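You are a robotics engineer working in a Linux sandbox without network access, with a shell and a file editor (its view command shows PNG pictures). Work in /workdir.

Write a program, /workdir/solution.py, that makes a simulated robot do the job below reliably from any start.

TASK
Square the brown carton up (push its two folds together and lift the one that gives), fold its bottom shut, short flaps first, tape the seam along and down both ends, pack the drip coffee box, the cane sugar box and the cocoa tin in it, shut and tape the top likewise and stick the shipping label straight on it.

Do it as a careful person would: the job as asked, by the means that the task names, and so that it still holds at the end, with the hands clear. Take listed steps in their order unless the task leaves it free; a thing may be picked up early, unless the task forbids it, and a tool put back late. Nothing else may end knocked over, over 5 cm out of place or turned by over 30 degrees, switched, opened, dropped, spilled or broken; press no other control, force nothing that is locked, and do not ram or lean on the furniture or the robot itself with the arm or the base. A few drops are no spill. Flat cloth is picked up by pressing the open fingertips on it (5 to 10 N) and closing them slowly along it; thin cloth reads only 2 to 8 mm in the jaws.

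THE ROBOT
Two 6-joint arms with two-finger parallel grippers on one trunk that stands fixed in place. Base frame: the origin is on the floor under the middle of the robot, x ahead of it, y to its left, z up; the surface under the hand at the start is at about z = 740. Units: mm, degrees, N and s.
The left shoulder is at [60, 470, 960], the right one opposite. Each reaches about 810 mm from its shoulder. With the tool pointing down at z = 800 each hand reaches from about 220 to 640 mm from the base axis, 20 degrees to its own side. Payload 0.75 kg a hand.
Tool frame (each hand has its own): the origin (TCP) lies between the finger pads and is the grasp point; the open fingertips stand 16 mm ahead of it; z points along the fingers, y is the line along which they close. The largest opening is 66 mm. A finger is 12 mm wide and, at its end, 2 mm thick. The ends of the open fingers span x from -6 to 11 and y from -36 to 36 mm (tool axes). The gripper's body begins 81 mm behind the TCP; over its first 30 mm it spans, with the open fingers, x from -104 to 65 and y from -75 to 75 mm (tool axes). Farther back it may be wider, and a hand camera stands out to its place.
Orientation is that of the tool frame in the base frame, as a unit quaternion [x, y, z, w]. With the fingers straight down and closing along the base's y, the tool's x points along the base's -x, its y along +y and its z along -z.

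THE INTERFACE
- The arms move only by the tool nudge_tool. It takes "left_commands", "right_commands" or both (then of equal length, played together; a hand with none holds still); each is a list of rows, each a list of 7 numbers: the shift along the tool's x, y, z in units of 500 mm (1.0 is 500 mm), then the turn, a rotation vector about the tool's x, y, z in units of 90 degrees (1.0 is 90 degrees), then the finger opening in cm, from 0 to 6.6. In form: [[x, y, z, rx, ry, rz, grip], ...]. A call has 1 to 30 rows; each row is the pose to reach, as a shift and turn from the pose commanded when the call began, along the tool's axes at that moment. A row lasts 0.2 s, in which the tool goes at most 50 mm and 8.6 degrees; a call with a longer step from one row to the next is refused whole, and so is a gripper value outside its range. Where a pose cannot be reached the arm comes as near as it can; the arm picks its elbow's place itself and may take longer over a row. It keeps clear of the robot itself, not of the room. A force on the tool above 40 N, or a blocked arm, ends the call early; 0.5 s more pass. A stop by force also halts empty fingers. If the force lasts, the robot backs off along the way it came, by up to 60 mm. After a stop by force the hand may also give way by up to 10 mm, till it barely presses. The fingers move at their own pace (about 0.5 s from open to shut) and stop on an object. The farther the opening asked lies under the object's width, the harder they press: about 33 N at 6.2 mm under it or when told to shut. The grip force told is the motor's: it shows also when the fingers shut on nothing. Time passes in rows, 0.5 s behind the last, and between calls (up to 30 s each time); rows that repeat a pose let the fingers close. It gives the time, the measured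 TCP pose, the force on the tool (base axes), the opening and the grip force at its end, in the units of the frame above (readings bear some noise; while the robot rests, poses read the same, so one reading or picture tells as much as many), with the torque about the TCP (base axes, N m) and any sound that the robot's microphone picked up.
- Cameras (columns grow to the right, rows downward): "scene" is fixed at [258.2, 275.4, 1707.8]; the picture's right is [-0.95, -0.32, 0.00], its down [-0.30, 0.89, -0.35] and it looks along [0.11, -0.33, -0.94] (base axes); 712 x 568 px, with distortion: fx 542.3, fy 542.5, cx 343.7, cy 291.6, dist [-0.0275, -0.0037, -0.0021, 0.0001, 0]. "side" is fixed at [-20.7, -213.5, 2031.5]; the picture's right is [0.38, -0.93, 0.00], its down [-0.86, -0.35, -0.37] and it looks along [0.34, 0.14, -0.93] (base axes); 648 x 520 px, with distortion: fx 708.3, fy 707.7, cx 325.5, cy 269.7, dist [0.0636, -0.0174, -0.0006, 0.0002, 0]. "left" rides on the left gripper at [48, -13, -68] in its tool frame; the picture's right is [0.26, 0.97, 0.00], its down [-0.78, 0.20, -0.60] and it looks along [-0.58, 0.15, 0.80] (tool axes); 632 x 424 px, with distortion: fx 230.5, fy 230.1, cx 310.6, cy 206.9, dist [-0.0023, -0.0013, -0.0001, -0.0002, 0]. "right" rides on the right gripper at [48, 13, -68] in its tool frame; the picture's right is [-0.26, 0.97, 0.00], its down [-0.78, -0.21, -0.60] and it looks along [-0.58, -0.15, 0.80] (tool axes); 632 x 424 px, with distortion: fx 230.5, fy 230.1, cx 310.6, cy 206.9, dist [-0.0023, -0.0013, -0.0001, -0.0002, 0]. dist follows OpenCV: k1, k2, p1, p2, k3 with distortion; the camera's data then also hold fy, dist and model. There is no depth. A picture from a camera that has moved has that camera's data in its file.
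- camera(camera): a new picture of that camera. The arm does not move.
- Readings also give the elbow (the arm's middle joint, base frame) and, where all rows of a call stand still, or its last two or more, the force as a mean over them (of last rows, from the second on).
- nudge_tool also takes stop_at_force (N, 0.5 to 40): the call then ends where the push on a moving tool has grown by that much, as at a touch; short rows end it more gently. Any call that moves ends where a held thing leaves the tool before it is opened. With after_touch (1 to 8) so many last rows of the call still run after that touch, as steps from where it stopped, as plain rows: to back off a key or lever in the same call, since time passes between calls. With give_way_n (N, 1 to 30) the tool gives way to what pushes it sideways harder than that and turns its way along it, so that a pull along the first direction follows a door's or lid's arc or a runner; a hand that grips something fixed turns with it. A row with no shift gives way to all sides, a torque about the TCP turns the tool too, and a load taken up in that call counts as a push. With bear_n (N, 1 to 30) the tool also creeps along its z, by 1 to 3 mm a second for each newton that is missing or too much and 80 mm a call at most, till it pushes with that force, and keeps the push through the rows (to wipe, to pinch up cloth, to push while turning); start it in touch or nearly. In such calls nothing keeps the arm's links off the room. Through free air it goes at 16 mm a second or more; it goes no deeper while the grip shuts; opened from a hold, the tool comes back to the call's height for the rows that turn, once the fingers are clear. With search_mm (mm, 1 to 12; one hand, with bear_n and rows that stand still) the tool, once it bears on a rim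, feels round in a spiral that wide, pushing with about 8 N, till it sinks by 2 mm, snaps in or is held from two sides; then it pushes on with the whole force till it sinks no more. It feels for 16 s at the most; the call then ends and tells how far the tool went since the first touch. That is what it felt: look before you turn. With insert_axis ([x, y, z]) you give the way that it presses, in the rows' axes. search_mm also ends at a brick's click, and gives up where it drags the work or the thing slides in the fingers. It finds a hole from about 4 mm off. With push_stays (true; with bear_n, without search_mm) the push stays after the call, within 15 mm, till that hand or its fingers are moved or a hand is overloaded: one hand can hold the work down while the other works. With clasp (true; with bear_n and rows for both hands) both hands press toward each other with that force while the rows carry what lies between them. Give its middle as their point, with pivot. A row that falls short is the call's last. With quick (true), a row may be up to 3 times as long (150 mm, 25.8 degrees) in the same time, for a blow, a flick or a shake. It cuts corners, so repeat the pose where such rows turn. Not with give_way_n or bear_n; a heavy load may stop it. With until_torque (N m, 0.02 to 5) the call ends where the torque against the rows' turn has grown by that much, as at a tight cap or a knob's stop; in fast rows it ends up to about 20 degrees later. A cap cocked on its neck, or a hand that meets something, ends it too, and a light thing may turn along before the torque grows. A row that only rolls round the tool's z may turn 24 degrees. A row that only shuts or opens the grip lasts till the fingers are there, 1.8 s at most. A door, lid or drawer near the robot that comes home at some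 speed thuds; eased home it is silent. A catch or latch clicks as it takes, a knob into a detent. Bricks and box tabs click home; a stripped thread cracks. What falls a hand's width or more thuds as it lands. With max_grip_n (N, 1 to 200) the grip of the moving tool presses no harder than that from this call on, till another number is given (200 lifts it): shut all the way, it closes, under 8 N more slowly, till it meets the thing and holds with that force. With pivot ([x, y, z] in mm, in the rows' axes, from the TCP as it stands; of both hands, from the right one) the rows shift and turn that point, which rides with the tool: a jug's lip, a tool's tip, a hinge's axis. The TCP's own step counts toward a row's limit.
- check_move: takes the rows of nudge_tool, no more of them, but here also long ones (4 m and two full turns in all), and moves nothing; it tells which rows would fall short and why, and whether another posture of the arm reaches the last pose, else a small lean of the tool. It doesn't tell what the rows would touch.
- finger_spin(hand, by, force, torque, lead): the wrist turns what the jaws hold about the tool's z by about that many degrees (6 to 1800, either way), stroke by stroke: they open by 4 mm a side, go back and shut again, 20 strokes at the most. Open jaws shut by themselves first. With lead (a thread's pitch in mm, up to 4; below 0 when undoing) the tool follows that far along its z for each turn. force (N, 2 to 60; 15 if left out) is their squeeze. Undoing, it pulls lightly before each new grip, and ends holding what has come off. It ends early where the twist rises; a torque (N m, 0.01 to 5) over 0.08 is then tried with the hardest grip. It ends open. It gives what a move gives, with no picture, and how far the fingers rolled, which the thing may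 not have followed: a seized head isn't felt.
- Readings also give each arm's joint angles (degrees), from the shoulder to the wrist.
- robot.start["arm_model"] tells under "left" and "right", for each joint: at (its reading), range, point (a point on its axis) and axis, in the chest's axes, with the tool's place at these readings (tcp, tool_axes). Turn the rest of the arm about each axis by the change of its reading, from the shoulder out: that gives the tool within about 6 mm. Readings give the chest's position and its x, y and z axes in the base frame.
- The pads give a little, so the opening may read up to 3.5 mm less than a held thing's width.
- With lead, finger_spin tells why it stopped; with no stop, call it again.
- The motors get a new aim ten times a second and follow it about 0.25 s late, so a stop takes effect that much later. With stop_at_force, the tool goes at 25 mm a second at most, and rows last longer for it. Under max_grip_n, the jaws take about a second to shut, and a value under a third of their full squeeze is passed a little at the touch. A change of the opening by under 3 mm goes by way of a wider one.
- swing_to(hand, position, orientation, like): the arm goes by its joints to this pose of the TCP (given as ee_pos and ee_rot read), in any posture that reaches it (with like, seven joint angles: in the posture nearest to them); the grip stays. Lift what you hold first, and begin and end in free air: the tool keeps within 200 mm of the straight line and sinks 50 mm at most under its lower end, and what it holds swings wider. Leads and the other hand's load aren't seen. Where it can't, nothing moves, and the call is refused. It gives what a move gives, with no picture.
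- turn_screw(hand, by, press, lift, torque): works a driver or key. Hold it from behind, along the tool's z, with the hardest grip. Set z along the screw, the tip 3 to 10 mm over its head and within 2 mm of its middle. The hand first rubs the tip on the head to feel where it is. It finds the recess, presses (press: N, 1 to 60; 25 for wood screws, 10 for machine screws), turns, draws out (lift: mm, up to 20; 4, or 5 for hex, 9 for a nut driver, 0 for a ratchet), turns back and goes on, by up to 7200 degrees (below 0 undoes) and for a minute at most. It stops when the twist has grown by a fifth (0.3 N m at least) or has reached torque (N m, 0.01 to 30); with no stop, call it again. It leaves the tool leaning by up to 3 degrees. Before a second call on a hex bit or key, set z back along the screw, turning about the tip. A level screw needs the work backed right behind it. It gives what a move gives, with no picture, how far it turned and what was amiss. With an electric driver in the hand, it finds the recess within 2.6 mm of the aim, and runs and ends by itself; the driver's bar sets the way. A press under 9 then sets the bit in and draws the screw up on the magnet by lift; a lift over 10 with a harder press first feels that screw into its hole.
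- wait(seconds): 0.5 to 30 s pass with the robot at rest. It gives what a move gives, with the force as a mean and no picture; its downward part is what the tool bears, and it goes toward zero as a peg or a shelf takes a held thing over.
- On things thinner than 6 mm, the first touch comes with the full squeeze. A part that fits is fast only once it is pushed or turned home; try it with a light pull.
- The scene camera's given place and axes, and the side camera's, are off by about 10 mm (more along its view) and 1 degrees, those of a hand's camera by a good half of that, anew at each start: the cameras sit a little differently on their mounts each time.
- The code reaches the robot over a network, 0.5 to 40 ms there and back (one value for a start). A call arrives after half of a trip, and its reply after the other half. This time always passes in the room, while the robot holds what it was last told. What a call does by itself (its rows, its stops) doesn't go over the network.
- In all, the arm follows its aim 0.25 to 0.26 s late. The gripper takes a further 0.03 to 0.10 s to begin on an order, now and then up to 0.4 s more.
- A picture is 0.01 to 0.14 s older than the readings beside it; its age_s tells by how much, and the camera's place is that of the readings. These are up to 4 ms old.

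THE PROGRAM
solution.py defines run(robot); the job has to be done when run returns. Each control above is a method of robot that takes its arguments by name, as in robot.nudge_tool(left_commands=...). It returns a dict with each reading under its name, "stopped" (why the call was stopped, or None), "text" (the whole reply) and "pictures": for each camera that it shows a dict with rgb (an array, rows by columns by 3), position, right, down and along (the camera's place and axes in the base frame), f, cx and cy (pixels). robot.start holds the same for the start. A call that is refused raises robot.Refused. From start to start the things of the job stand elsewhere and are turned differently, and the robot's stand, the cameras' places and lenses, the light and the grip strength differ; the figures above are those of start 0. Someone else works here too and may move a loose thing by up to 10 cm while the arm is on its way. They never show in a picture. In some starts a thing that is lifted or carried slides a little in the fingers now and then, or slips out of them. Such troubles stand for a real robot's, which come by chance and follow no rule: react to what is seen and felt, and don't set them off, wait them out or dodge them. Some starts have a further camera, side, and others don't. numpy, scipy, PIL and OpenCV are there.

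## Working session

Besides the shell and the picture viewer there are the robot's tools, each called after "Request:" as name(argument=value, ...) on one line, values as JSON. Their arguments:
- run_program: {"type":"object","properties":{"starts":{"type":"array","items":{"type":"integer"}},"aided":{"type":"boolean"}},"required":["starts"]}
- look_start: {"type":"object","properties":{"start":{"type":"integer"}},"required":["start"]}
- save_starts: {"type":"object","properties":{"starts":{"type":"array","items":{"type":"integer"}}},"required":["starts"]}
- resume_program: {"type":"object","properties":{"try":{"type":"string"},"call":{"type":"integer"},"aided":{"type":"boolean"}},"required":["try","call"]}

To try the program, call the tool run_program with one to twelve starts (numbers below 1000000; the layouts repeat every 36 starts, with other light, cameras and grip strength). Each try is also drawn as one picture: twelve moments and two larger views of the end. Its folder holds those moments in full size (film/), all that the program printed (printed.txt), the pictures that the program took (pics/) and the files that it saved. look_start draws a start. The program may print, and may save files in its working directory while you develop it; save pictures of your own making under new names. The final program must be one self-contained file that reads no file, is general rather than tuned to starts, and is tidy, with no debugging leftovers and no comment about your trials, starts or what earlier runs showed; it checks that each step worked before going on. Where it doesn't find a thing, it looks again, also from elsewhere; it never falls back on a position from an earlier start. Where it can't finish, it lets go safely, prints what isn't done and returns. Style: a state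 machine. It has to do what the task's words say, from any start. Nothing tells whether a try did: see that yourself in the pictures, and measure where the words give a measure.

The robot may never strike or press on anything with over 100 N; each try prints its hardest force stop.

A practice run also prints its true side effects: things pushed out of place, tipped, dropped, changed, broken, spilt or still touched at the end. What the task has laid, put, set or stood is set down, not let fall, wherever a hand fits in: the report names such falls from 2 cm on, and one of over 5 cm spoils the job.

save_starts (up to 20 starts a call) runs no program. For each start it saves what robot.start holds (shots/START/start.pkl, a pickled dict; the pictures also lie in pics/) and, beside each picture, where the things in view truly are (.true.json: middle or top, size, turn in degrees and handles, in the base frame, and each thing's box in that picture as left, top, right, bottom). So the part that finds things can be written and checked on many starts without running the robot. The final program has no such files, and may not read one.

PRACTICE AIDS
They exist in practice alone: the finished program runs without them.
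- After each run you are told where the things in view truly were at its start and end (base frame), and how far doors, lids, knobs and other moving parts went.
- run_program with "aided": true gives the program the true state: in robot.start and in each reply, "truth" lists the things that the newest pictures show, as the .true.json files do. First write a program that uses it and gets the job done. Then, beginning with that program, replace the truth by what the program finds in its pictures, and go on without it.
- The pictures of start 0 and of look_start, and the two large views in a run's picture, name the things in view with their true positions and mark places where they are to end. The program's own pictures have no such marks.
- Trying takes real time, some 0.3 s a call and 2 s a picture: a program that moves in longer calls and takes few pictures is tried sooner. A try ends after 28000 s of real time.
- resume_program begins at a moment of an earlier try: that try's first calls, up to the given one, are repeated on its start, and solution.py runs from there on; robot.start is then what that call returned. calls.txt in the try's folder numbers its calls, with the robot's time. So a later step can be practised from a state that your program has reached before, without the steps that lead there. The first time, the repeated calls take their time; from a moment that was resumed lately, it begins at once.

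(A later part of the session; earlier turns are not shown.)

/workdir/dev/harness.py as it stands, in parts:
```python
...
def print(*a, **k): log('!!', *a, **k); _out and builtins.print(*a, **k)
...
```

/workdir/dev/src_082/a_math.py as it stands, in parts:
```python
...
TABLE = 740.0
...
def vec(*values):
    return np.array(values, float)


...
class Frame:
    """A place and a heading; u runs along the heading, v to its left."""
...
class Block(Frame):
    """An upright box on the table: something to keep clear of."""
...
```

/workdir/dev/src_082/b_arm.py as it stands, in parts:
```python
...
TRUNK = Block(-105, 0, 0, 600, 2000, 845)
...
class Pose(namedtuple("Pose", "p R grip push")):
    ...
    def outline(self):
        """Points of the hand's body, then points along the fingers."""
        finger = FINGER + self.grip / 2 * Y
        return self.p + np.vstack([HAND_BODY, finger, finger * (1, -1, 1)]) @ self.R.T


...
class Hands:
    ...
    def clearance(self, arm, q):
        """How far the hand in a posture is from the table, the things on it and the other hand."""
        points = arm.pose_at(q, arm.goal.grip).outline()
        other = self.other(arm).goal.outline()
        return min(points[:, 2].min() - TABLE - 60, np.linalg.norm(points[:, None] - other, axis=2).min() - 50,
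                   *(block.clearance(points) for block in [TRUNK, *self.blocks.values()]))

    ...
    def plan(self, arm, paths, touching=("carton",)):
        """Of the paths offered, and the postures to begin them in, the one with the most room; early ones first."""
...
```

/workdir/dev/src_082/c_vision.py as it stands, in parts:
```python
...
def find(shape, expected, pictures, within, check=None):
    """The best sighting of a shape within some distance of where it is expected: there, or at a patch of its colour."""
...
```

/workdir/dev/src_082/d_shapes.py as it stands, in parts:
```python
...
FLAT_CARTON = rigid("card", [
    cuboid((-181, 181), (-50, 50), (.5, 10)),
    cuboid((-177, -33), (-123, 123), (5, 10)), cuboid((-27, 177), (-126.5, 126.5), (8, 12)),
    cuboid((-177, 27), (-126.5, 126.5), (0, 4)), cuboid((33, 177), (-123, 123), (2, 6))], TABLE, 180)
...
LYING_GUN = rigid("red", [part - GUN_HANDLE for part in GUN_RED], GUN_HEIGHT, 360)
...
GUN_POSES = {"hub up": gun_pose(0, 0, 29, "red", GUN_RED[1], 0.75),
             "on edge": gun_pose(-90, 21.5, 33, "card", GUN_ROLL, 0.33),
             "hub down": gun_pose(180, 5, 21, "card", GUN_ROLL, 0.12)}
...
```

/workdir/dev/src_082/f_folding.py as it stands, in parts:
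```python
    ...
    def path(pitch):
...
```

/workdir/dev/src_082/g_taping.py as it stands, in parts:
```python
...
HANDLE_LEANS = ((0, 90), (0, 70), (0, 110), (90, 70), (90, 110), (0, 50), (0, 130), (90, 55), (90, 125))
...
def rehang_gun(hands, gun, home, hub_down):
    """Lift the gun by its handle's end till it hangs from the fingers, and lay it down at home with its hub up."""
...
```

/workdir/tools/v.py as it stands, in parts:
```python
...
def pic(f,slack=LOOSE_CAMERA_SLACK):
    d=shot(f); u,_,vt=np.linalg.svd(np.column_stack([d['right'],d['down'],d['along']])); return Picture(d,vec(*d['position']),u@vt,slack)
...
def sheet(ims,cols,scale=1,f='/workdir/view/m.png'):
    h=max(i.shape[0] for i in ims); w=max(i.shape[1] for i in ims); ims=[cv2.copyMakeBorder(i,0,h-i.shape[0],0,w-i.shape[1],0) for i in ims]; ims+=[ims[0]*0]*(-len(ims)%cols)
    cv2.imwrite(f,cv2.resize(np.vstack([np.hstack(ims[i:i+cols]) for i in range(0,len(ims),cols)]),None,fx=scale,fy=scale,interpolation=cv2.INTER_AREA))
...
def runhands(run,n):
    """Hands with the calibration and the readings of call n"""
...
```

View /workdir/runs/082_start30129/film.png

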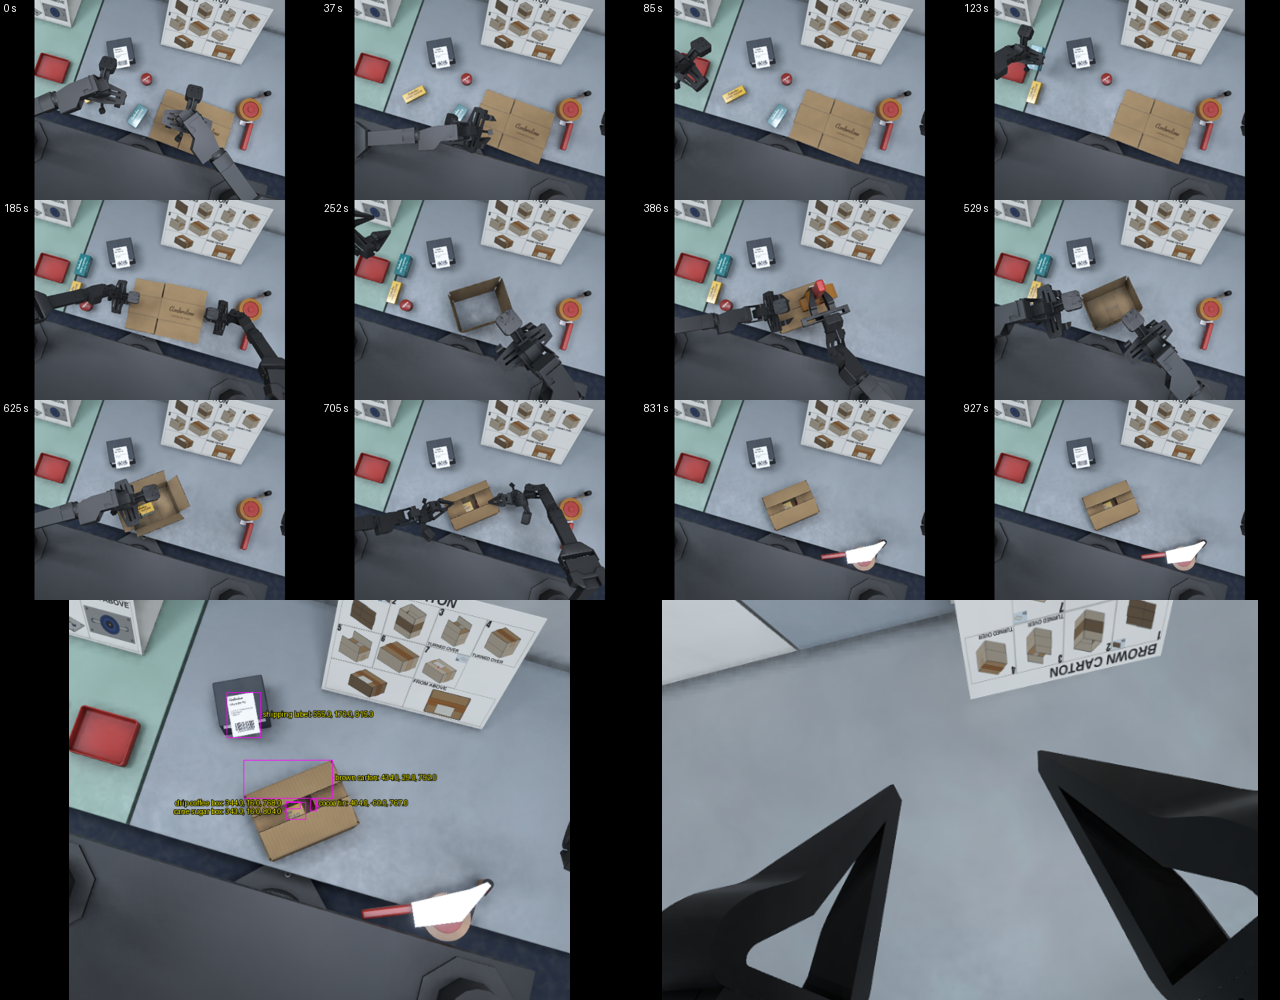

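View /workdir/runs/082_start29116/film.png

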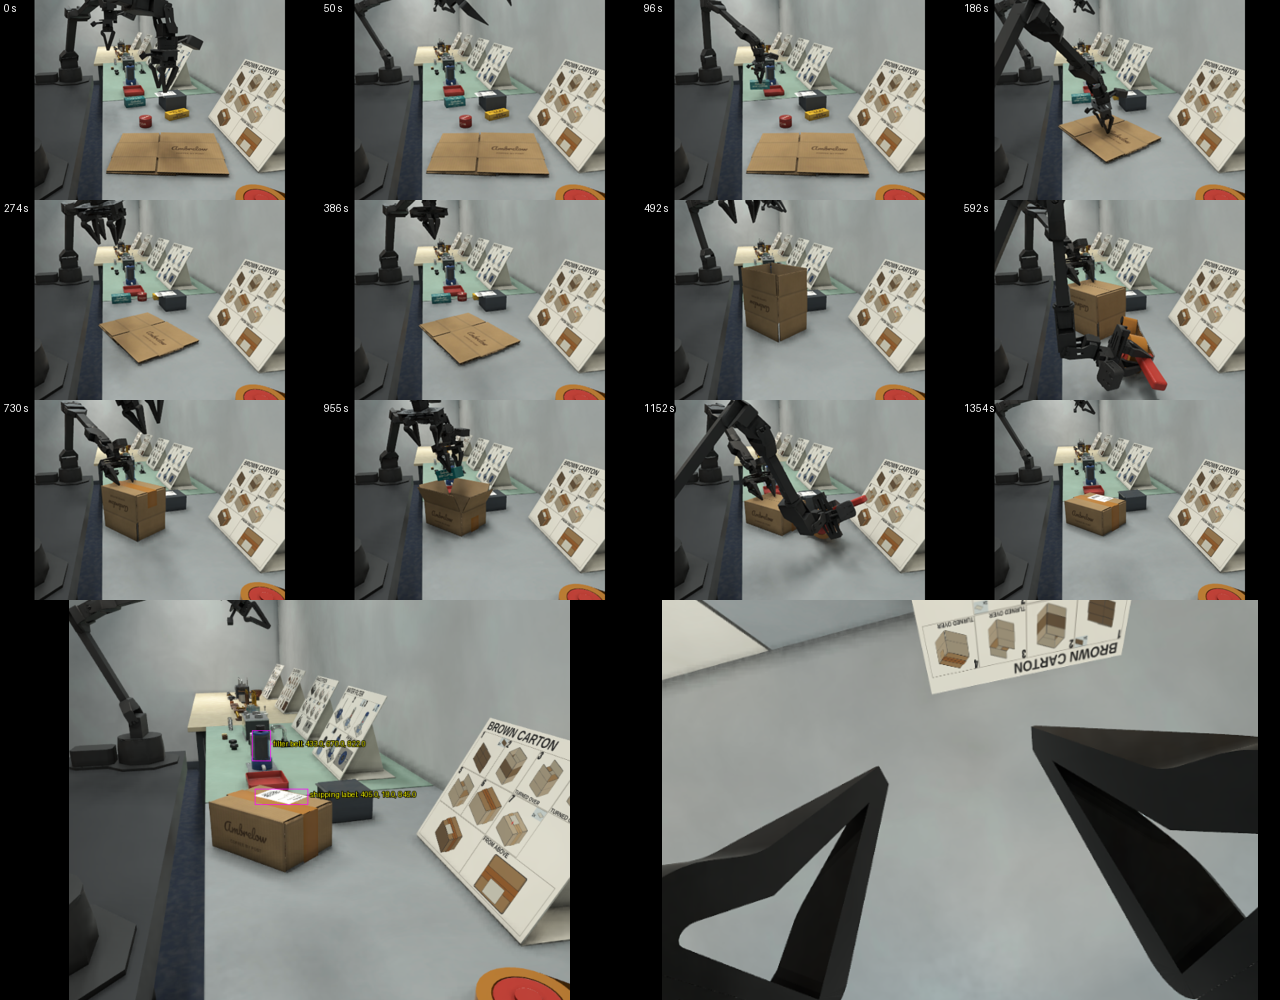

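View /workdir/view/ends0.png

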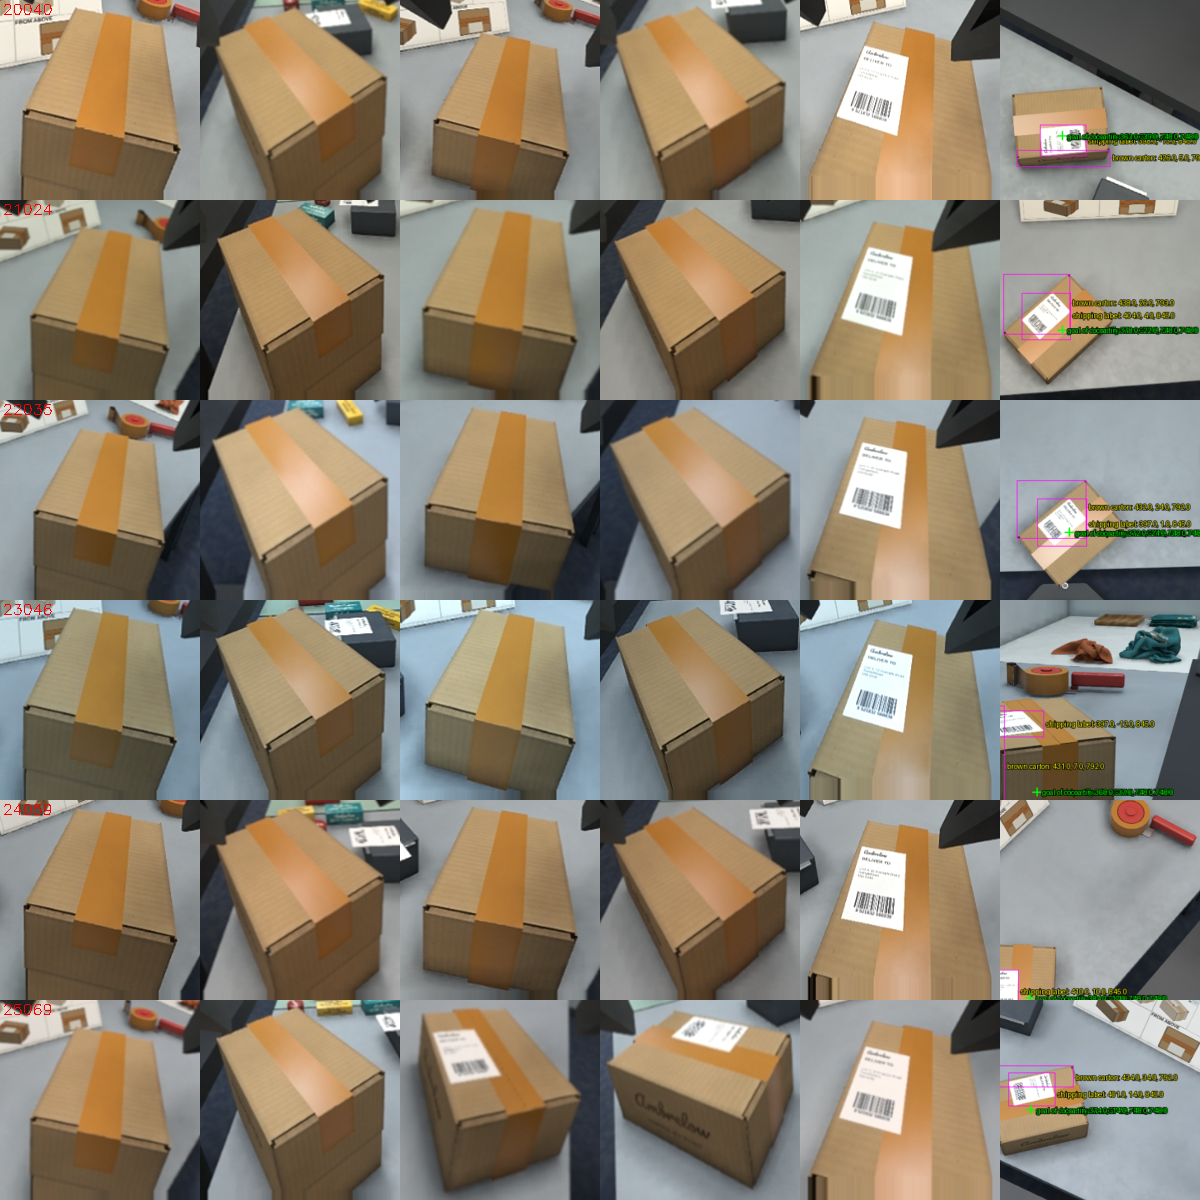

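View /workdir/view/ends1.png

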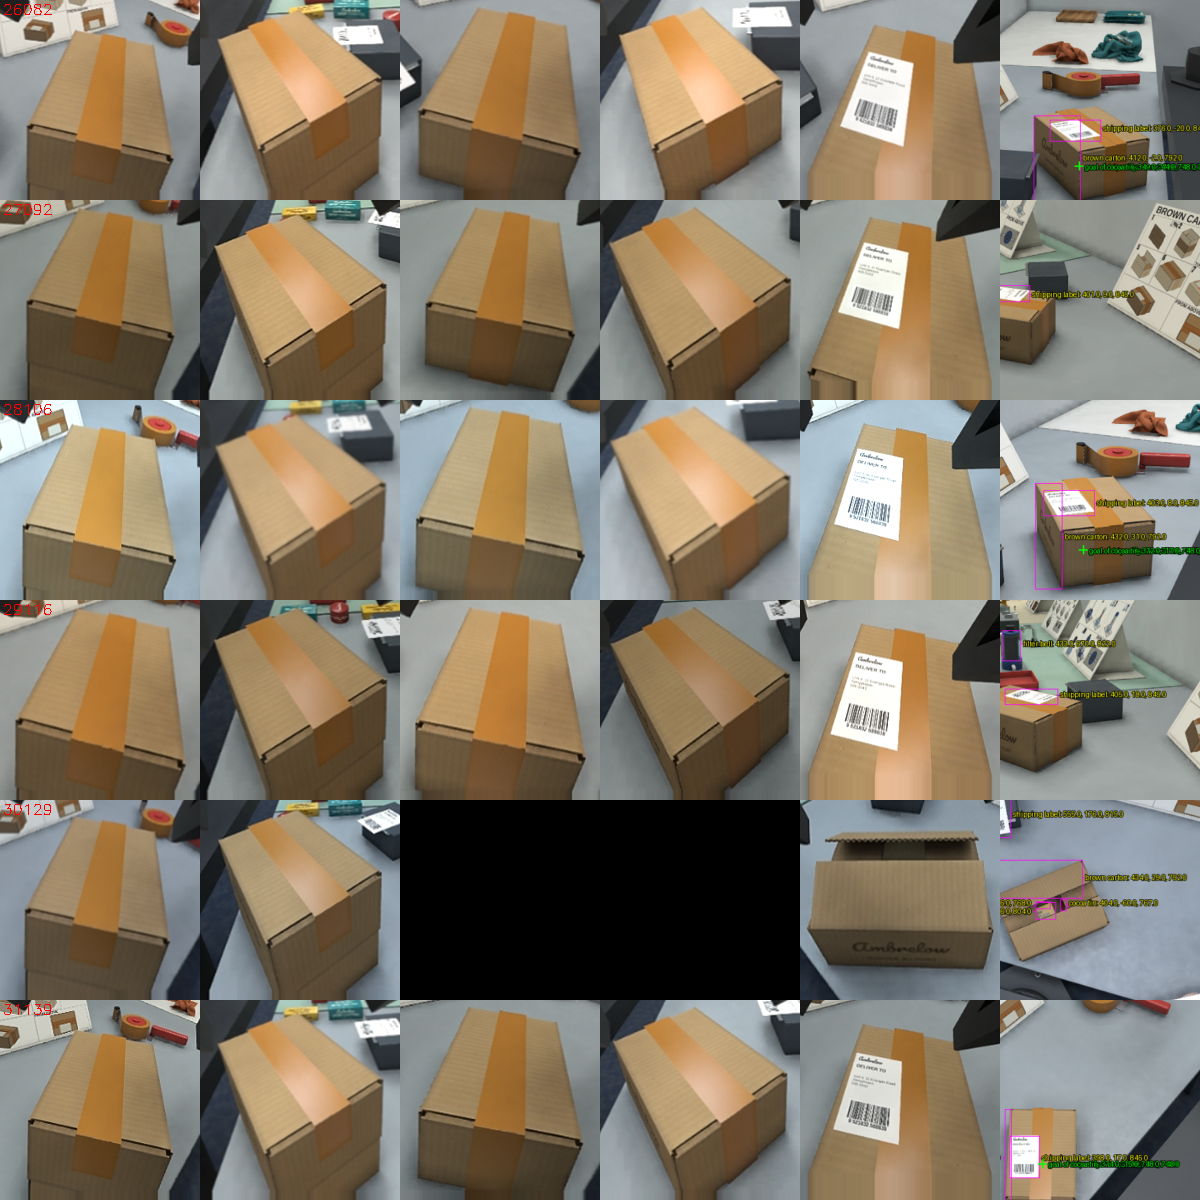

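```bash
cd /workdir; grep -n "def room" -B32 -A26 src/b_arm.py; cat > /tmp/g.py <<'E'
exec(open('/workdir/tools/v.py').read())
d='/workdir/runs/082_start30129/pics/'
fs=sorted(glob.glob(d+'*right.png'),key=lambda f:int(os.path.basename(f).split('_')[0]))
for f in fs[7:10]:
    s=find(LYING_GUN,vec(390,-550,10),[pic(f)],600); print(f[-14:],s.x,s.quality)
for n in (567,571,574,578,581,585):
    for k,(sh,ch) in GUN_POSES.items():
        s=find(sh,vec(350,-450,0),[pic(d+f'{n}_right.png')],450,ch)
        if s.quality>.4: print(n,k,s.x,round(s.quality,2))
E
python3 /tmp/g.py
```

```text
140-        twist = new[3] - q[3]
141-        if abs(new[4] * cos_sin(twist)[1]) < 0.3 and abs(new[4]) < 4:   # a straight wrist need not twist
142-            new[3:] = q[3], new[4] * cos_sin(twist)[0], q[5] + wrap(new[5] + twist - q[5])
143-        return new
144-
145-    def sag(self, q):
146-        p, R, axes, points = self.chain(q)
147-        masses = np.array([points[2], points[3], p, p + 100 * R[:, 0]])
148-        levers = np.einsum("jk,jmk->jm", axes, np.cross(masses[None] - points[:, None], -Z))
149-        levers[:, 3] -= levers[:, 2]
150-        return (levers * SAG).sum(1)
151-
152-    def true_angles(self, read):
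153-        return read + self.zero + UNREAD_SAG * self.sag(read)
154-
155-    def aim(self, q, push=NONE):
156-        """The joint angles to ask for so that the arm comes to rest at q and exerts the push."""
157-        p, R, axes, points = self.chain(q)
158-        moments = np.cross(p + R @ self.tip - points, push)
159-        if self.load is not None:
160-            moments += np.cross(p + R @ self.load[0] - points, self.load[1] * Z)
161-        sag = self.sag(q)
162-        friction = (FRICTION + LOAD_FRICTION * abs(sag)) * self.sense
163-        return q - self.zero - (1 + UNREAD_SAG) * sag + friction + GIVE * (axes * moments).sum(1)
164-
165-    def advance(self, pose):
166-        """Take a pose as the next goal; returns the pose to order for it."""
167-        q = self.posture_near(pose, self.q)
168-        self.sense = np.clip(self.sense + (q - self.q) / 0.08, -1, 1)
169-        self.q, self.goal = q, pose
170-        return self.pose_at(self.aim(q, pose.push), pose.grip)
171-
172:    def room(self, path, q, blocks):
173-        """How far (in degrees, or 2 mm) a path begun in posture q keeps from all limits and from the blocks."""
174-        poses = path[:1]
175-        for a, b in itertools.pairwise(path):
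176-            n = math.ceil(a.steps_to(b.pushing(a.push), 40, 8))
177-            poses += [a.blend(b, k / n) for k in range(1, n + 1)]
178-        reach = min(map(self.spare_reach, poses))
179-        if reach < 2:
180-            return reach - 100
181-        points = np.array([pose.outline() for pose in poses])
182-        over_table = points[:, :len(HAND_BODY), 2].min() - TABLE - 2
183-        room = min(reach, over_table, *(block.clearance(points) for block in [TRUNK, *blocks])) / 2
184-        for pose in poses:
185-            new = self.posture_near(pose, q)
186-            to_limit = min((new - self.zero - LOWEST).min(), (HIGHEST - new + self.zero).min()) - 3
187-            as_read = TRUNK.clearance(self.pose_at(new - self.zero, pose.grip).outline()) / 2
188-            room, q = min(room, to_limit - 10 * (to_limit < -2), as_read, 45 - abs(new - q).max()), new
189-        return room
190-
191-
192-Plan = namedtuple("Plan", "merit room path q")
193-
194-
195-class Hands:
196-    """Moves both arms, making up for their softness, and keeps the latest readings."""
197-
198-    def __init__(self, robot):
/064_right.png [ 341.  -492.1   -3.9] 0.6971158392434988
/069_right.png [ 390. -550.   10.] 0
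/091_right.png [ 374.1 -485.8   -7.3] 1.0
567 hub down [ 202.8 -259.8  -68.6] 0.78
571 hub down [ 217.9 -300.5  -71.4] 0.47
574 hub down [ 208.7 -260.6  -73.4] 0.79
578 hub down [ 218.4 -299.8  -72.7] 0.47
581 hub down [ 208.5 -260.7  -72.8] 0.8
585 hub down [ 212.6 -290.1  -93.1] 0.47
```

```bash
cd /workdir; grep -n "TRUNK =\|HAND_BODY =" -A3 src/b_arm.py | head -14; grep -n "def pose(" -A8 src/b_arm.py; cat > /tmp/h.py <<'E'
exec(open('/workdir/tools/v.py').read())
h=runhands('078_start226',438)
h.blocks={'carton':Block(374,-19,-51,217,157,TABLE+150)}
class Got(Exception): pass
def enter(arm,paths,touching): raise Got(paths)
h.enter=enter
try: rehang_gun(h,Frame(208,-260,-72),Frame(374,-486,-7),True)
except Got as e: paths=e.args[0]
arm=h.right
keys=[(l,r,ro) for l in HANDLE_LEANS for r in (0,1,-1) for ro in (0,180)]
for k,p in zip(keys,paths):
    if k[1]==0 or 1:
        r=[h.plan(arm,[x],()).room for x in (p[:3],p[:4],p[:7],p)]
        pts=np.array([x.outline() for x in p[:3]])
        if max(r)>-30: print(k,np.round(r),'trunk %.0f carton %.0f'%(TRUNK.clearance(pts),h.blocks['carton'].clearance(pts)))
E
time python3 /tmp/h.py
```

```text
9:TRUNK = Block(-105, 0, 0, 600, 2000, 845)
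10-
11-# The soft joints: sag for each mm of lever of elbow, wrist, hand and camera; the share of it that the motors
12-# do not read; friction at no load and for each degree of sag; give for each N mm.
--
20:HAND_BODY = np.array([(0, 75, -90), (0, -75, -90), (0, 40, -81), (0, -40, -81), (-104, 0, -100), (-55, 0, -90),
21-                      (65, 20, -80), (65, -20, -80), (0, 0, -200)], float)
22-FINGER = np.vstack([vec(*tip) + np.outer(range(0, 76, 15), edge)   # an outer edge on either side of a finger
23-                    for tip, edge in (((7, 2, 16), (.22, .42, -1)), ((-2, 2, 16), (-.36, .15, -1)))])
87:    def pose(self, point, pitch, heading=None, roll=0.0, grip=OPEN, push=NONE, tip=TIP):
88-        """The pose that puts tip at point; without a heading the tool lies in the arm's own plane."""
89-        p = point
90-        for _ in range(3 if heading is None else 1):
91-            R = pitched(heading_of(p - self.shoulder) if heading is None else heading, pitch, roll)
92-            p = point - R @ tip
93-        return Pose(p, R, grip, push)
94-
95-    def chain(self, q):
((0, 90), 0, 0) [-21. -21. -21. -21.] trunk -40 carton 116
((0, 90), 0, 180) [-24. -24. -24. -28.] trunk -48 carton 118
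((0, 90), 1, 0) [-21. -21. -21. -27.] trunk -40 carton 116
((0, 90), 1, 180) [-24. -24. -24. -24.] trunk -48 carton 118
((0, 90), -1, 0) [ -21.  -21. -201. -211.] trunk -40 carton 116
((0, 90), -1, 180) [ -24.  -24. -201. -212.] trunk -48 carton 118
((0, 70), 0, 0) [-19. -19. -19. -19.] trunk -39 carton 129
((0, 70), 0, 180) [-22. -22. -22. -28.] trunk -43 carton 128
((0, 70), 1, 0) [-19. -19. -19. -27.] trunk -39 carton 129
((0, 70), 1, 180) [-22. -22. -22. -22.] trunk -43 carton 128
((0, 70), -1, 0) [ -19.  -19. -201. -211.] trunk -39 carton 129
((0, 70), -1, 180) [ -22.  -22. -201. -212.] trunk -43 carton 128
((0, 110), 0, 0) [-24. -24. -24. -24.] trunk -49 carton 103
((0, 110), 0, 180) [-26. -26. -26. -26.] trunk -52 carton 105
((0, 110), 1, 0) [-24. -24. -24. -24.] trunk -49 carton 103
((0, 110), 1, 180) [-26. -26. -26. -26.] trunk -52 carton 105
((0, 110), -1, 0) [ -24.  -24. -201. -211.] trunk -49 carton 103
((0, 110), -1, 180) [ -26.  -26. -201. -212.] trunk -52 carton 105
((90, 70), 0, 0) [-13. -13. -13. -13.] trunk -26 carton 86
((90, 70), 0, 180) [-15. -15. -19. -28.] trunk -30 carton 89
((90, 70), 1, 0) [-13. -13. -19. -27.] trunk -26 carton 86
((90, 70), 1, 180) [-15. -15. -15. -15.] trunk -30 carton 89
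((90, 70), -1, 0) [ -13.  -13. -201. -211.] trunk -26 carton 86
((90, 70), -1, 180) [ -15.  -15. -201. -212.] trunk -30 carton 89
((0, 50), 0, 0) [-18. -18. -18. -18.] trunk -36 carton 142
((0, 50), 0, 180) [-21. -21. -21. -28.] trunk -42 carton 137
((0, 50), 1, 0) [-18. -18. -18. -27.] trunk -36 carton 142
((0, 50), 1, 180) [-21. -21. -21. -21.] trunk -42 carton 137
((0, 50), -1, 0) [ -18.  -18. -201. -211.] trunk -36 carton 142
((0, 50), -1, 180) [ -21.  -21. -201. -212.] trunk -42 carton 137
((0, 130), 0, 0) [-30. -30. -30. -30.] trunk -59 carton 92
((0, 130), 1, 0) [-30. -30. -30. -30.] trunk -59 carton 92
((0, 130), -1, 0) [ -30.  -30. -201. -211.] trunk -59 carton 92
((90, 55), 0, 0) [-11. -11. -11. -11.] trunk -23 carton 70
((90, 55), 0, 180) [-11. -11. -20. -28.] trunk -22 carton 73
((90, 55), 1, 0) [-11. -11. -20. -27.] trunk -23 carton 70
((90, 55), 1, 180) [-11. -11. -15. -15.] trunk -22 carton 73
((90, 55), -1, 0) [ -11.  -11. -201. -211.] trunk -23 carton 70
((90, 55), -1, 180) [ -11.  -11. -201. -212.] trunk -22 carton 73
real	0m2.779s
user	0m2.940s
sys	0m0.044s
```

```bash
cd /workdir; for r in 29116 23046 31139; do echo == $r; awk '{t=$2; if (NR>1) printf "%s:%s%.1f ", $1, substr($4,1,1), t-p; p=t}' runs/082_start$r/calls.txt | tr ' ' '\n' | awk -F: -v r=$r '(r==29116&&$1>=162&&$1<=335)||(r!=29116&&$1>=125&&$1<=175)' | tr '\n' ' '; echo; done; grep -n "def feel_down" -A26 src/b_arm.py; grep -h "^!! square\|^!! stand_up: the carton had" runs/07[0-8]_*/out.txt | cut -c1-100 | sort | uniq -c; cat > /tmp/i.py <<'E'
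exec(open('/workdir/tools/v.py').read())
d='/workdir/runs/082_start29116/pics/'
sheet([cv2.imread(d+f+'.png') for f in ('178_scene','272_scene','304_scene','342_scene')],2,.9)
for f in ('174_right','205_right','268_right','299_right','330_right','338_right'):
    print(f,find(FLAT_CARTON,vec(385,-115,-85),[pic(d+f+'.png')],280).x)
E
python3 /tmp/i.py
```

```text
== 29116
162:s1.5 163:s1.4 164:s1.9 165:n2.1 166:w1.0 167:c0.0 168:s1.7 169:n1.7 170:w1.0 171:c0.0 172:s2.4 173:s0.9 174:w1.0 175:c0.1 176:s1.7 177:s1.5 178:s1.6 179:c0.0 180:n1.4 181:n1.2 182:n1.1 183:n1.0 184:n0.8 185:n1.3 186:n1.7 187:n2.0 188:n3.9 189:s1.7 190:s1.4 191:s1.5 192:s1.8 193:n2.2 194:w1.0 195:c0.0 196:s1.6 197:n1.8 198:w1.0 199:c0.0 200:s1.7 201:w1.0 202:c0.0 203:s0.8 204:w1.1 205:c0.0 206:n4.2 207:n1.6 208:n1.6 209:n1.5 210:n1.5 211:n1.5 212:n1.2 213:w5.5 214:n2.8 215:n1.5 216:n1.6 217:s1.7 218:s1.7 219:s1.5 220:s1.5 221:s1.8 222:n2.1 223:w1.0 224:c0.0 225:s1.8 226:n1.7 227:w1.0 228:c0.0 229:s2.4 230:s1.0 231:w1.1 232:c0.0 233:s1.7 234:s1.6 235:s1.5 236:c0.0 237:n1.4 238:n0.9 239:n1.2 240:n0.9 241:n0.9 242:n0.7 243:n0.8 244:n1.3 245:n1.8 246:n1.6 247:n3.0 248:s1.6 249:s1.5 250:s1.5 251:s1.8 252:n2.2 253:w1.0 254:c0.0 255:s1.6 256:n1.7 257:w1.0 258:c0.0 259:s2.4 260:s0.9 261:w1.0 262:c0.0 263:s1.8 264:s1.5 265:s1.5 266:c0.0 267:n1.5 268:n1.1 269:n1.1 270:n0.9 271:n0.7 272:n0.8 273:n1.3 274:n1.7 275:n1.6 276:n2.9 277:s1.7 278:s1.5 279:s1.4 280:s1.9 281:n2.1 282:w1.0 283:c0.0 284:s1.7 285:n1.7 286:w1.0 287:c0.0 288:s2.4 289:s0.9 290:w1.0 291:c0.0 292:s1.9 293:n1.5 294:n4.3 295:n1.3 296:s1.6 297:w1.0 298:c0.0 299:s1.8 300:s1.5 301:s1.5 302:c0.0 303:n1.5 304:n1.1 305:n1.1 306:n1.0 307:n0.9 308:n0.7 309:n1.3 310:n1.8 311:n1.9 312:n2.0 313:n1.6 314:n1.5 315:n1.5 316:n1.5 317:n1.8 318:w5.5 319:n2.7 320:n1.5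 321:n1.6 322:s1.7 323:s1.5 324:n2.2 325:w1.0 326:c0.0 327:s1.6 328:s1.5 329:n1.7 330:w1.0 331:c0.0 332:s2.1 333:s1.9 334:s1.4 335:s1.7 
== 23046
125:w1.0 126:c0.0 127:s1.9 128:s1.6 129:s1.5 130:c0.0 131:n1.6 132:n1.3 133:n1.1 134:n0.7 135:n0.8 136:n1.3 137:n1.8 138:n1.9 139:n2.0 140:n1.5 141:n1.5 142:n1.5 143:n1.6 144:n1.5 145:w5.5 146:n3.1 147:n3.0 148:s1.6 149:s1.6 150:s1.5 151:s1.6 152:s1.9 153:n1.7 154:w1.0 155:c0.0 156:s1.7 157:n1.8 158:w1.0 159:c0.0 160:s1.9 161:w1.0 162:c0.0 163:s0.8 164:w1.1 165:c0.0 166:s2.1 167:s2.0 168:s1.0 169:s1.9 170:s1.6 171:c0.0 172:n1.6 173:n0.9 174:n1.4 175:n2.9 
== 31139
125:n0.8 126:n1.4 127:n1.7 128:n2.0 129:n1.9 130:n1.5 131:n1.5 132:n1.7 133:n1.5 134:n1.5 135:w5.5 136:n2.7 137:n1.5 138:n1.6 139:s1.5 140:s1.5 141:n2.1 142:w1.0 143:c0.0 144:s1.6 145:s1.5 146:n1.7 147:w1.0 148:c0.0 149:s2.3 150:s1.9 151:s1.3 152:s1.7 153:c0.0 154:n1.7 155:n0.9 156:n1.3 157:n3.0 158:n2.9 159:n1.0 160:n1.3 161:n0.9 162:n1.9 163:s2.0 164:s1.9 165:w1.0 166:c0.0 167:s1.7 168:s1.5 169:w1.0 170:c0.0 171:s2.2 172:s1.6 173:s1.5 174:s1.4 175:c0.0 
334:    def feel_down(self, *arms):
335-        """Lower the hands till their fingertips bear on something."""
336-        for _ in range(6):
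337-            self.move(**{arm.name: arm.goal.shifted((self.lag(arm)[2] - 7) * Z) for arm in arms}, step=3)
338-            if all(self.lag(arm)[2] > 5 for arm in arms):
339-                return
340-        raise Setback("the fingertips found nothing to bear on")
341-
342-    def swing(self, arm, q, splits=2):
343-        """Go by the joints, in shorter legs if the robot refuses the whole."""
344-        arm.sense = np.sign(q - arm.q)
345-        angles = arm.aim(q)
346-        order = arm.pose_at(angles)
347-        try:
348-            reply = self.note(self.robot.swing_to(
349-                hand=arm.name, position=order.p.tolist(), orientation=Rotation.from_matrix(order.R).as_quat().tolist(),
350-                like=np.insert(angles, 2, 0).tolist()))
351-        except self.robot.Refused as refusal:
352-            if not splits:
353-                raise Setback(str(refusal)) from refusal
354-            self.swing(arm, (arm.q + q) / 2, splits - 1)
355-            return self.swing(arm, q, splits - 1)
356-        arm.q, arm.goal, arm.order = q, arm.pose_at(q, arm.goal.grip), order
357-        if reply["stopped"]:
358-            self.halt(reply["stopped"])
359-
360-    def clearance(self, arm, q):
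      2 !! square: a fingertip slipped off a fold
      1 !! square: stopped in row 1 (left hand): the force on the tool passed its limit at 42 N (the reading
      2 !! square: stopped in row 6 (left hand): the force on the tool passed its limit at 40 N (the reading
      1 !! square: stopped in row 6 (left hand): the force on the tool passed its limit at 42 N (the reading
      1 !! square: stopped in row 6 (left hand): the force on the tool passed its limit at 43 N (the reading
      1 !! square: stopped in row 6 (left hand): the force on the tool passed its limit at 46 N (the reading
      1 !! square: stopped in row 7 (right hand): the arm was blocked (hand on something outside); the comma
      3 !! square: the carton has been moved
174_right [ 389.5 -112.3  -70.8]
205_right [ 389.9 -110.9  -69.5]
268_right [ 395.3 -118.4  -69.6]
299_right [ 395.7 -121.   -69.6]
330_right [ 397.8 -123.8  -69.3]
338_right [ 387.9 -110.1  -74.1]
```

View /workdir/view/m.png

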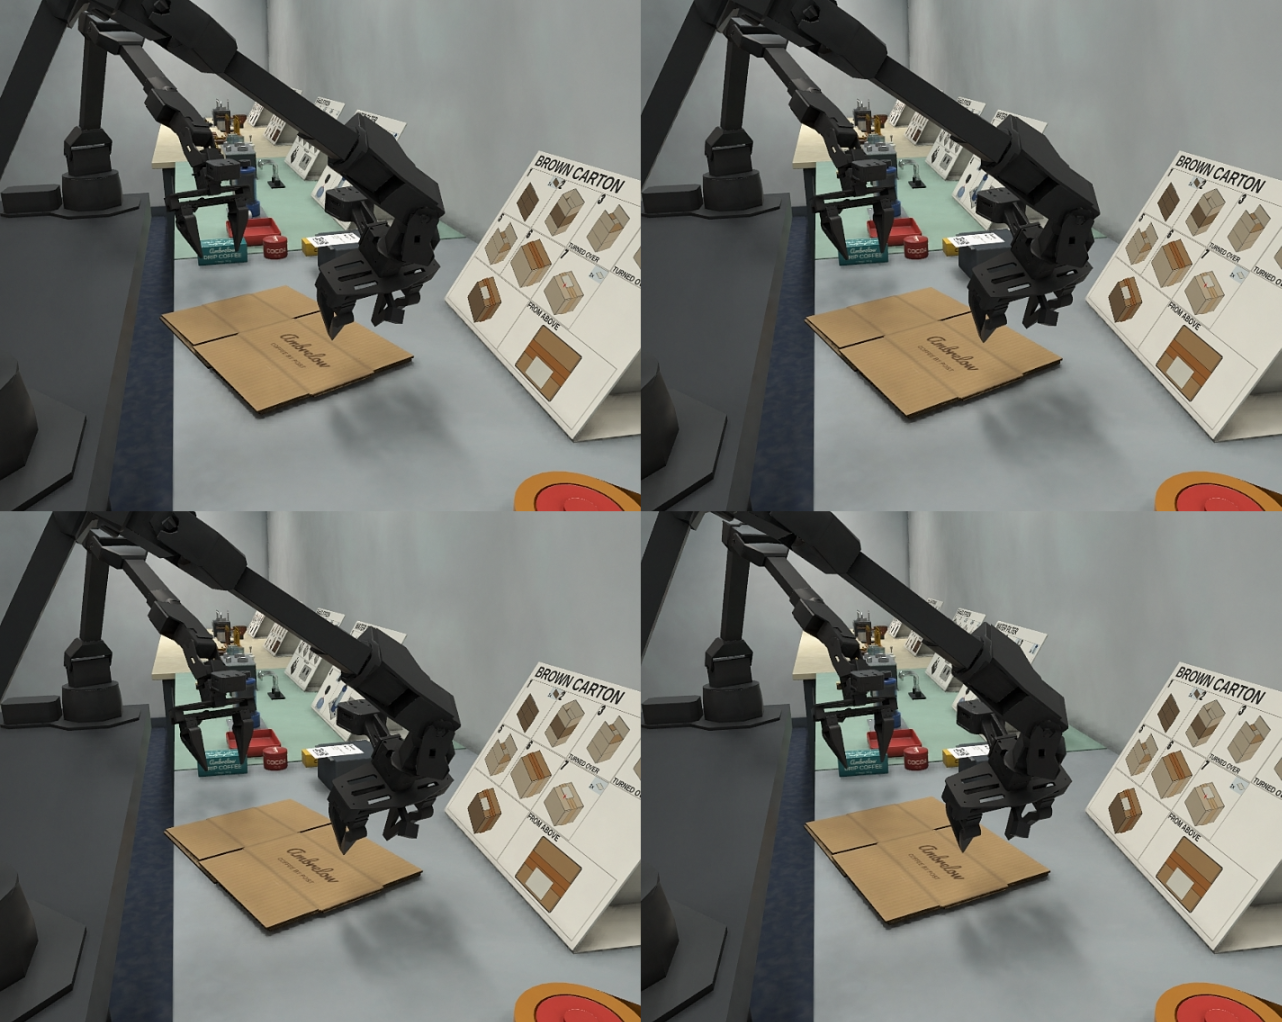

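```bash
cd /workdir; f=$(grep -l "^!! square: stopped in row 7 (right" runs/07[0-8]_*/out.txt); echo $f; grep -B16 "^!! square: stopped in row 7" $f | sed -E 's/\[ +/[/g; s/ +/ /g' | cut -c1-170; python3 - <<'E'
import re,glob
rows=[]
for f in sorted(glob.glob('/workdir/runs/07[3-8]_start*/out.txt')):
    L=open(f).read().split('\n')
    for i,l in enumerate(L):
        if re.match(r'# \d+ square',l):
            fl=[x for x in L[:i] if x.startswith('  = flat')][-1]; x=[float(v) for v in re.search(r'\[(.*?)\]',fl).group(1).split()]
            j=next(k for k in range(i+1,len(L)) if L[k].startswith('#'))
            seg=L[i:j]; D=[int(d) for s in seg if ' r [' in s for d in re.findall(r' D(\d+)',s.split(' r [')[1])]
            F=max(sum(float(v)**2 for v in re.search(r'F\[(.*?)\]',s).group(1).split())**.5 for s in seg if s.startswith('   m')) if any(s.startswith('   m') for s in seg) else 0
            rows.append((x[2],x[0],x[1],max(D,default=0),round(F),[s[3:50] for s in seg if s.startswith('!!')]))
for r in sorted(rows)[::-1][:22]: print(r)
print([r for r in rows if r[5]],len(rows))
E
grep -n "def free_place" -A14 src/i_job.py; grep -n "def play" -A32 src/b_arm.py
```

```text
runs/078_start245/out.txt
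 find [130] card q 0.99 [401.9 -120.8 -72.7] 0.1s
 = flat [401.9 -120.8 -72.7] err [-2.2 6.4 -0.1]
# 130 square t=180 real=238
 enter 130 left room 14 option [0] [52 25 100 13 35 -30]
 enter 131 right room 14 option [0] [7 28 98 35 65 -119]
 find [134] card q 0.96 [402.8 -112.4 -71.6] 0.0s
 m135 l [341 64 751] e[-3 -1 -1] F[0 0 1] g0 r [462 -312 754] e[1 -1 2] F[-4 0 2] g0 
 m136 l [340 65 741] e[-5 1 -2] F[-2 2 2] g0 r [464 -312 748] e[3 0 2] F[-3 0 2] g0 
 m137 l [342 62 741] e[-2 -2 7] F[-9 12 16] g0 r [464 -313 743] e[3 -1 2] F[-4 0 2] g0 
 m138 l [342 62 741] e[-2 -2 7] F[-8 11 16] g0 r [465 -312 740] e[3 -1 4] F[-7 -1 7] g0 
 m139 l [342 62 741] e[-2 -3 7] F[-8 10 17] g0 r [465 -312 740] e[3 -1 7] F[-8 -3 13] g0 
 m140 l [343 62 741] e[-1 -2 3] F[0 -1 -1] g0 r [462 -314 743] e[0 -2 1] F[4 2 -3] g0 
 m141 l [347 58 741] e[0 2 3] F[-5 12 11] g0 r [462 -305 743] e[6 -12 2] F[6 -7 -2] g0 
 m142 l [347 58 741] e[1 -1 3] F[-4 18 4] g0 D48 r [461 -305 743] e[2 1 1] F[3 -21 2] g0 D56 
 STOP 143 in row 7 (right hand): the arm was blocked (hand on something outside); the commanded pose i
 m143 l [348 58 741] e[0 0 1] F[0 1 2] g0 r [461 -304 769] e[-1 0 0] F[0 -2 1] g0 lw=6
!! square: stopped in row 7 (right hand): the arm was blocked (hand on something outside); the commanded pose is now the measured one
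(-72.4, 387.6, -115.9, 61, 28, [])
(-72.7, 401.9, -120.8, 56, 22, ['square: stopped in row 7 (right hand): the arm '])
(-73.3, 395.7, -115.9, 62, 31, [])
(-73.5, 390.4, -117.3, 61, 22, [])
(-73.5, 373.5, -144.7, 54, 33, [])
(-74.2, 366.1, -116.0, 54, 25, [])
(-74.3, 392.1, -118.8, 61, 26, [])
(-75.0, 364.5, -116.3, 52, 25, [])
(-75.2, 385.8, -111.4, 57, 31, [])
(-75.2, 374.3, -111.7, 55, 31, [])
(-75.3, 364.4, -114.9, 53, 30, [])
(-75.7, 388.5, -116.6, 58, 31, [])
(-75.7, 362.1, -114.2, 52, 24, [])
(-75.9, 389.5, -115.7, 57, 25, [])
(-75.9, 357.9, -144.8, 50, 22, [])
(-76.0, 386.1, -115.5, 58, 33, [])
(-76.2, 381.6, -159.7, 52, 24, [])
(-76.4, 389.9, -115.4, 57, 28, [])
(-76.5, 393.8, -117.0, 58, 23, [])
(-76.5, 389.7, -115.8, 0, 0, ['square: the carton has been moved'])
(-77.5, 391.6, -113.8, 57, 27, [])
(-77.5, 386.9, -116.9, 56, 24, [])
[(-72.7, 401.9, -120.8, 56, 22, ['square: stopped in row 7 (right hand): the arm ']), (-76.5, 389.7, -115.8, 0, 0, ['square: the carton has been moved'])] 62
290:    def free_place(self, x, y, leeway, headings, footprints):
291-        """A place near x, y where the footprints (shift along, length, width) are free."""
292-        def merit(place):
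293-            blocks = [Block(*Frame(*place).at(u)[:2], place[2], length, width) for u, length, width in footprints]
294-            gap = min(block.gap(self.hands.blocks[name]) for block in blocks for name in ("feeder", "gun"))
295-            return 5 * min(gap, 0) - math.hypot(1.5 * (place[0] - x), place[1] - y) - abs(place[2] - headings[0])
296-
297-        places = itertools.product(range(x - 30, x + 31, 10), range(y + 20, y - leeway - 1, -10), headings)
298-        return vec(*max(places, key=merit))
299-
300-    def spare_room(self, good):
301-        """How far a good lies from where the carton and the left hand will be, how far the hand that takes it keeps
302-        from the splayed flaps, and how far it lies within that arm's easy reach."""
303-        arm, flat = self.hands.left, Frame(*self.flat_place)
304-        zones = [Block(*self.flat_place, 420, 300), Block(*flat.at(-250)[:2], flat.heading, 200, 190)]
282:    def play(self, todo):
283-        """Send as many goals as fit in one call; returns those that are still to do."""
284-        start = {arm: arm.state for arm in todo[0]}
285-        try:
286-            rows = self.rows_for(todo)
287-        finally:
288-            for arm, state in start.items():
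289-                arm.state = state
290-        reply = self.note(self.robot.nudge_tool(**{
291-            arm.name + "_commands": [arm.order.row_to(states[arm].order) for _, states in rows] for arm in start}))
292-        short = {name: [int(row) for row in re.findall(r"\d+", numbers)]
293-                 for name, numbers in re.findall(r"(\w+) hand out of reach[^:]*:([^(]*)", reply["text"])}
294-        stop_row = re.search(r"row (\d+)", reply["stopped"] or "")
295-        last = len(rows)
296-        if stop_row:
297-            last = int(stop_row[1])
298-        elif short:   # a row that falls short ends a call of both hands, and may end one of a single hand
299-            first = min(min(numbers, default=last) for numbers in short.values())
300-            if len(start) == 2 or self.distance_to(rows[first - 1][1]) < self.distance_to(rows[-1][1]):
301-                last = first
302-        index, states = rows[last - 1]
303-        for arm, state in states.items():
304-            arm.state = state
305-            if last in short.get(arm.name, ()) and not arm.goal.push.any():
306-                self.resync(arm)
307-            elif abs(self.angles(arm) - arm.q).max() > 90:   # the wrist has come out bent the other way
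308-                arm.q = arm.posture_near(arm.goal, self.angles(arm))
309-        return self.after_stop(reply["stopped"], todo[index:]) if reply["stopped"] else todo[index + 1:]
310-
311-    def after_stop(self, why, rest):
312-        """Go on if the fingers have merely come off a flap; anything else ends the step."""
313-        arm = self.left if "left hand" in why else self.right
314-        if "left the tool" not in why or arm.holding:
```

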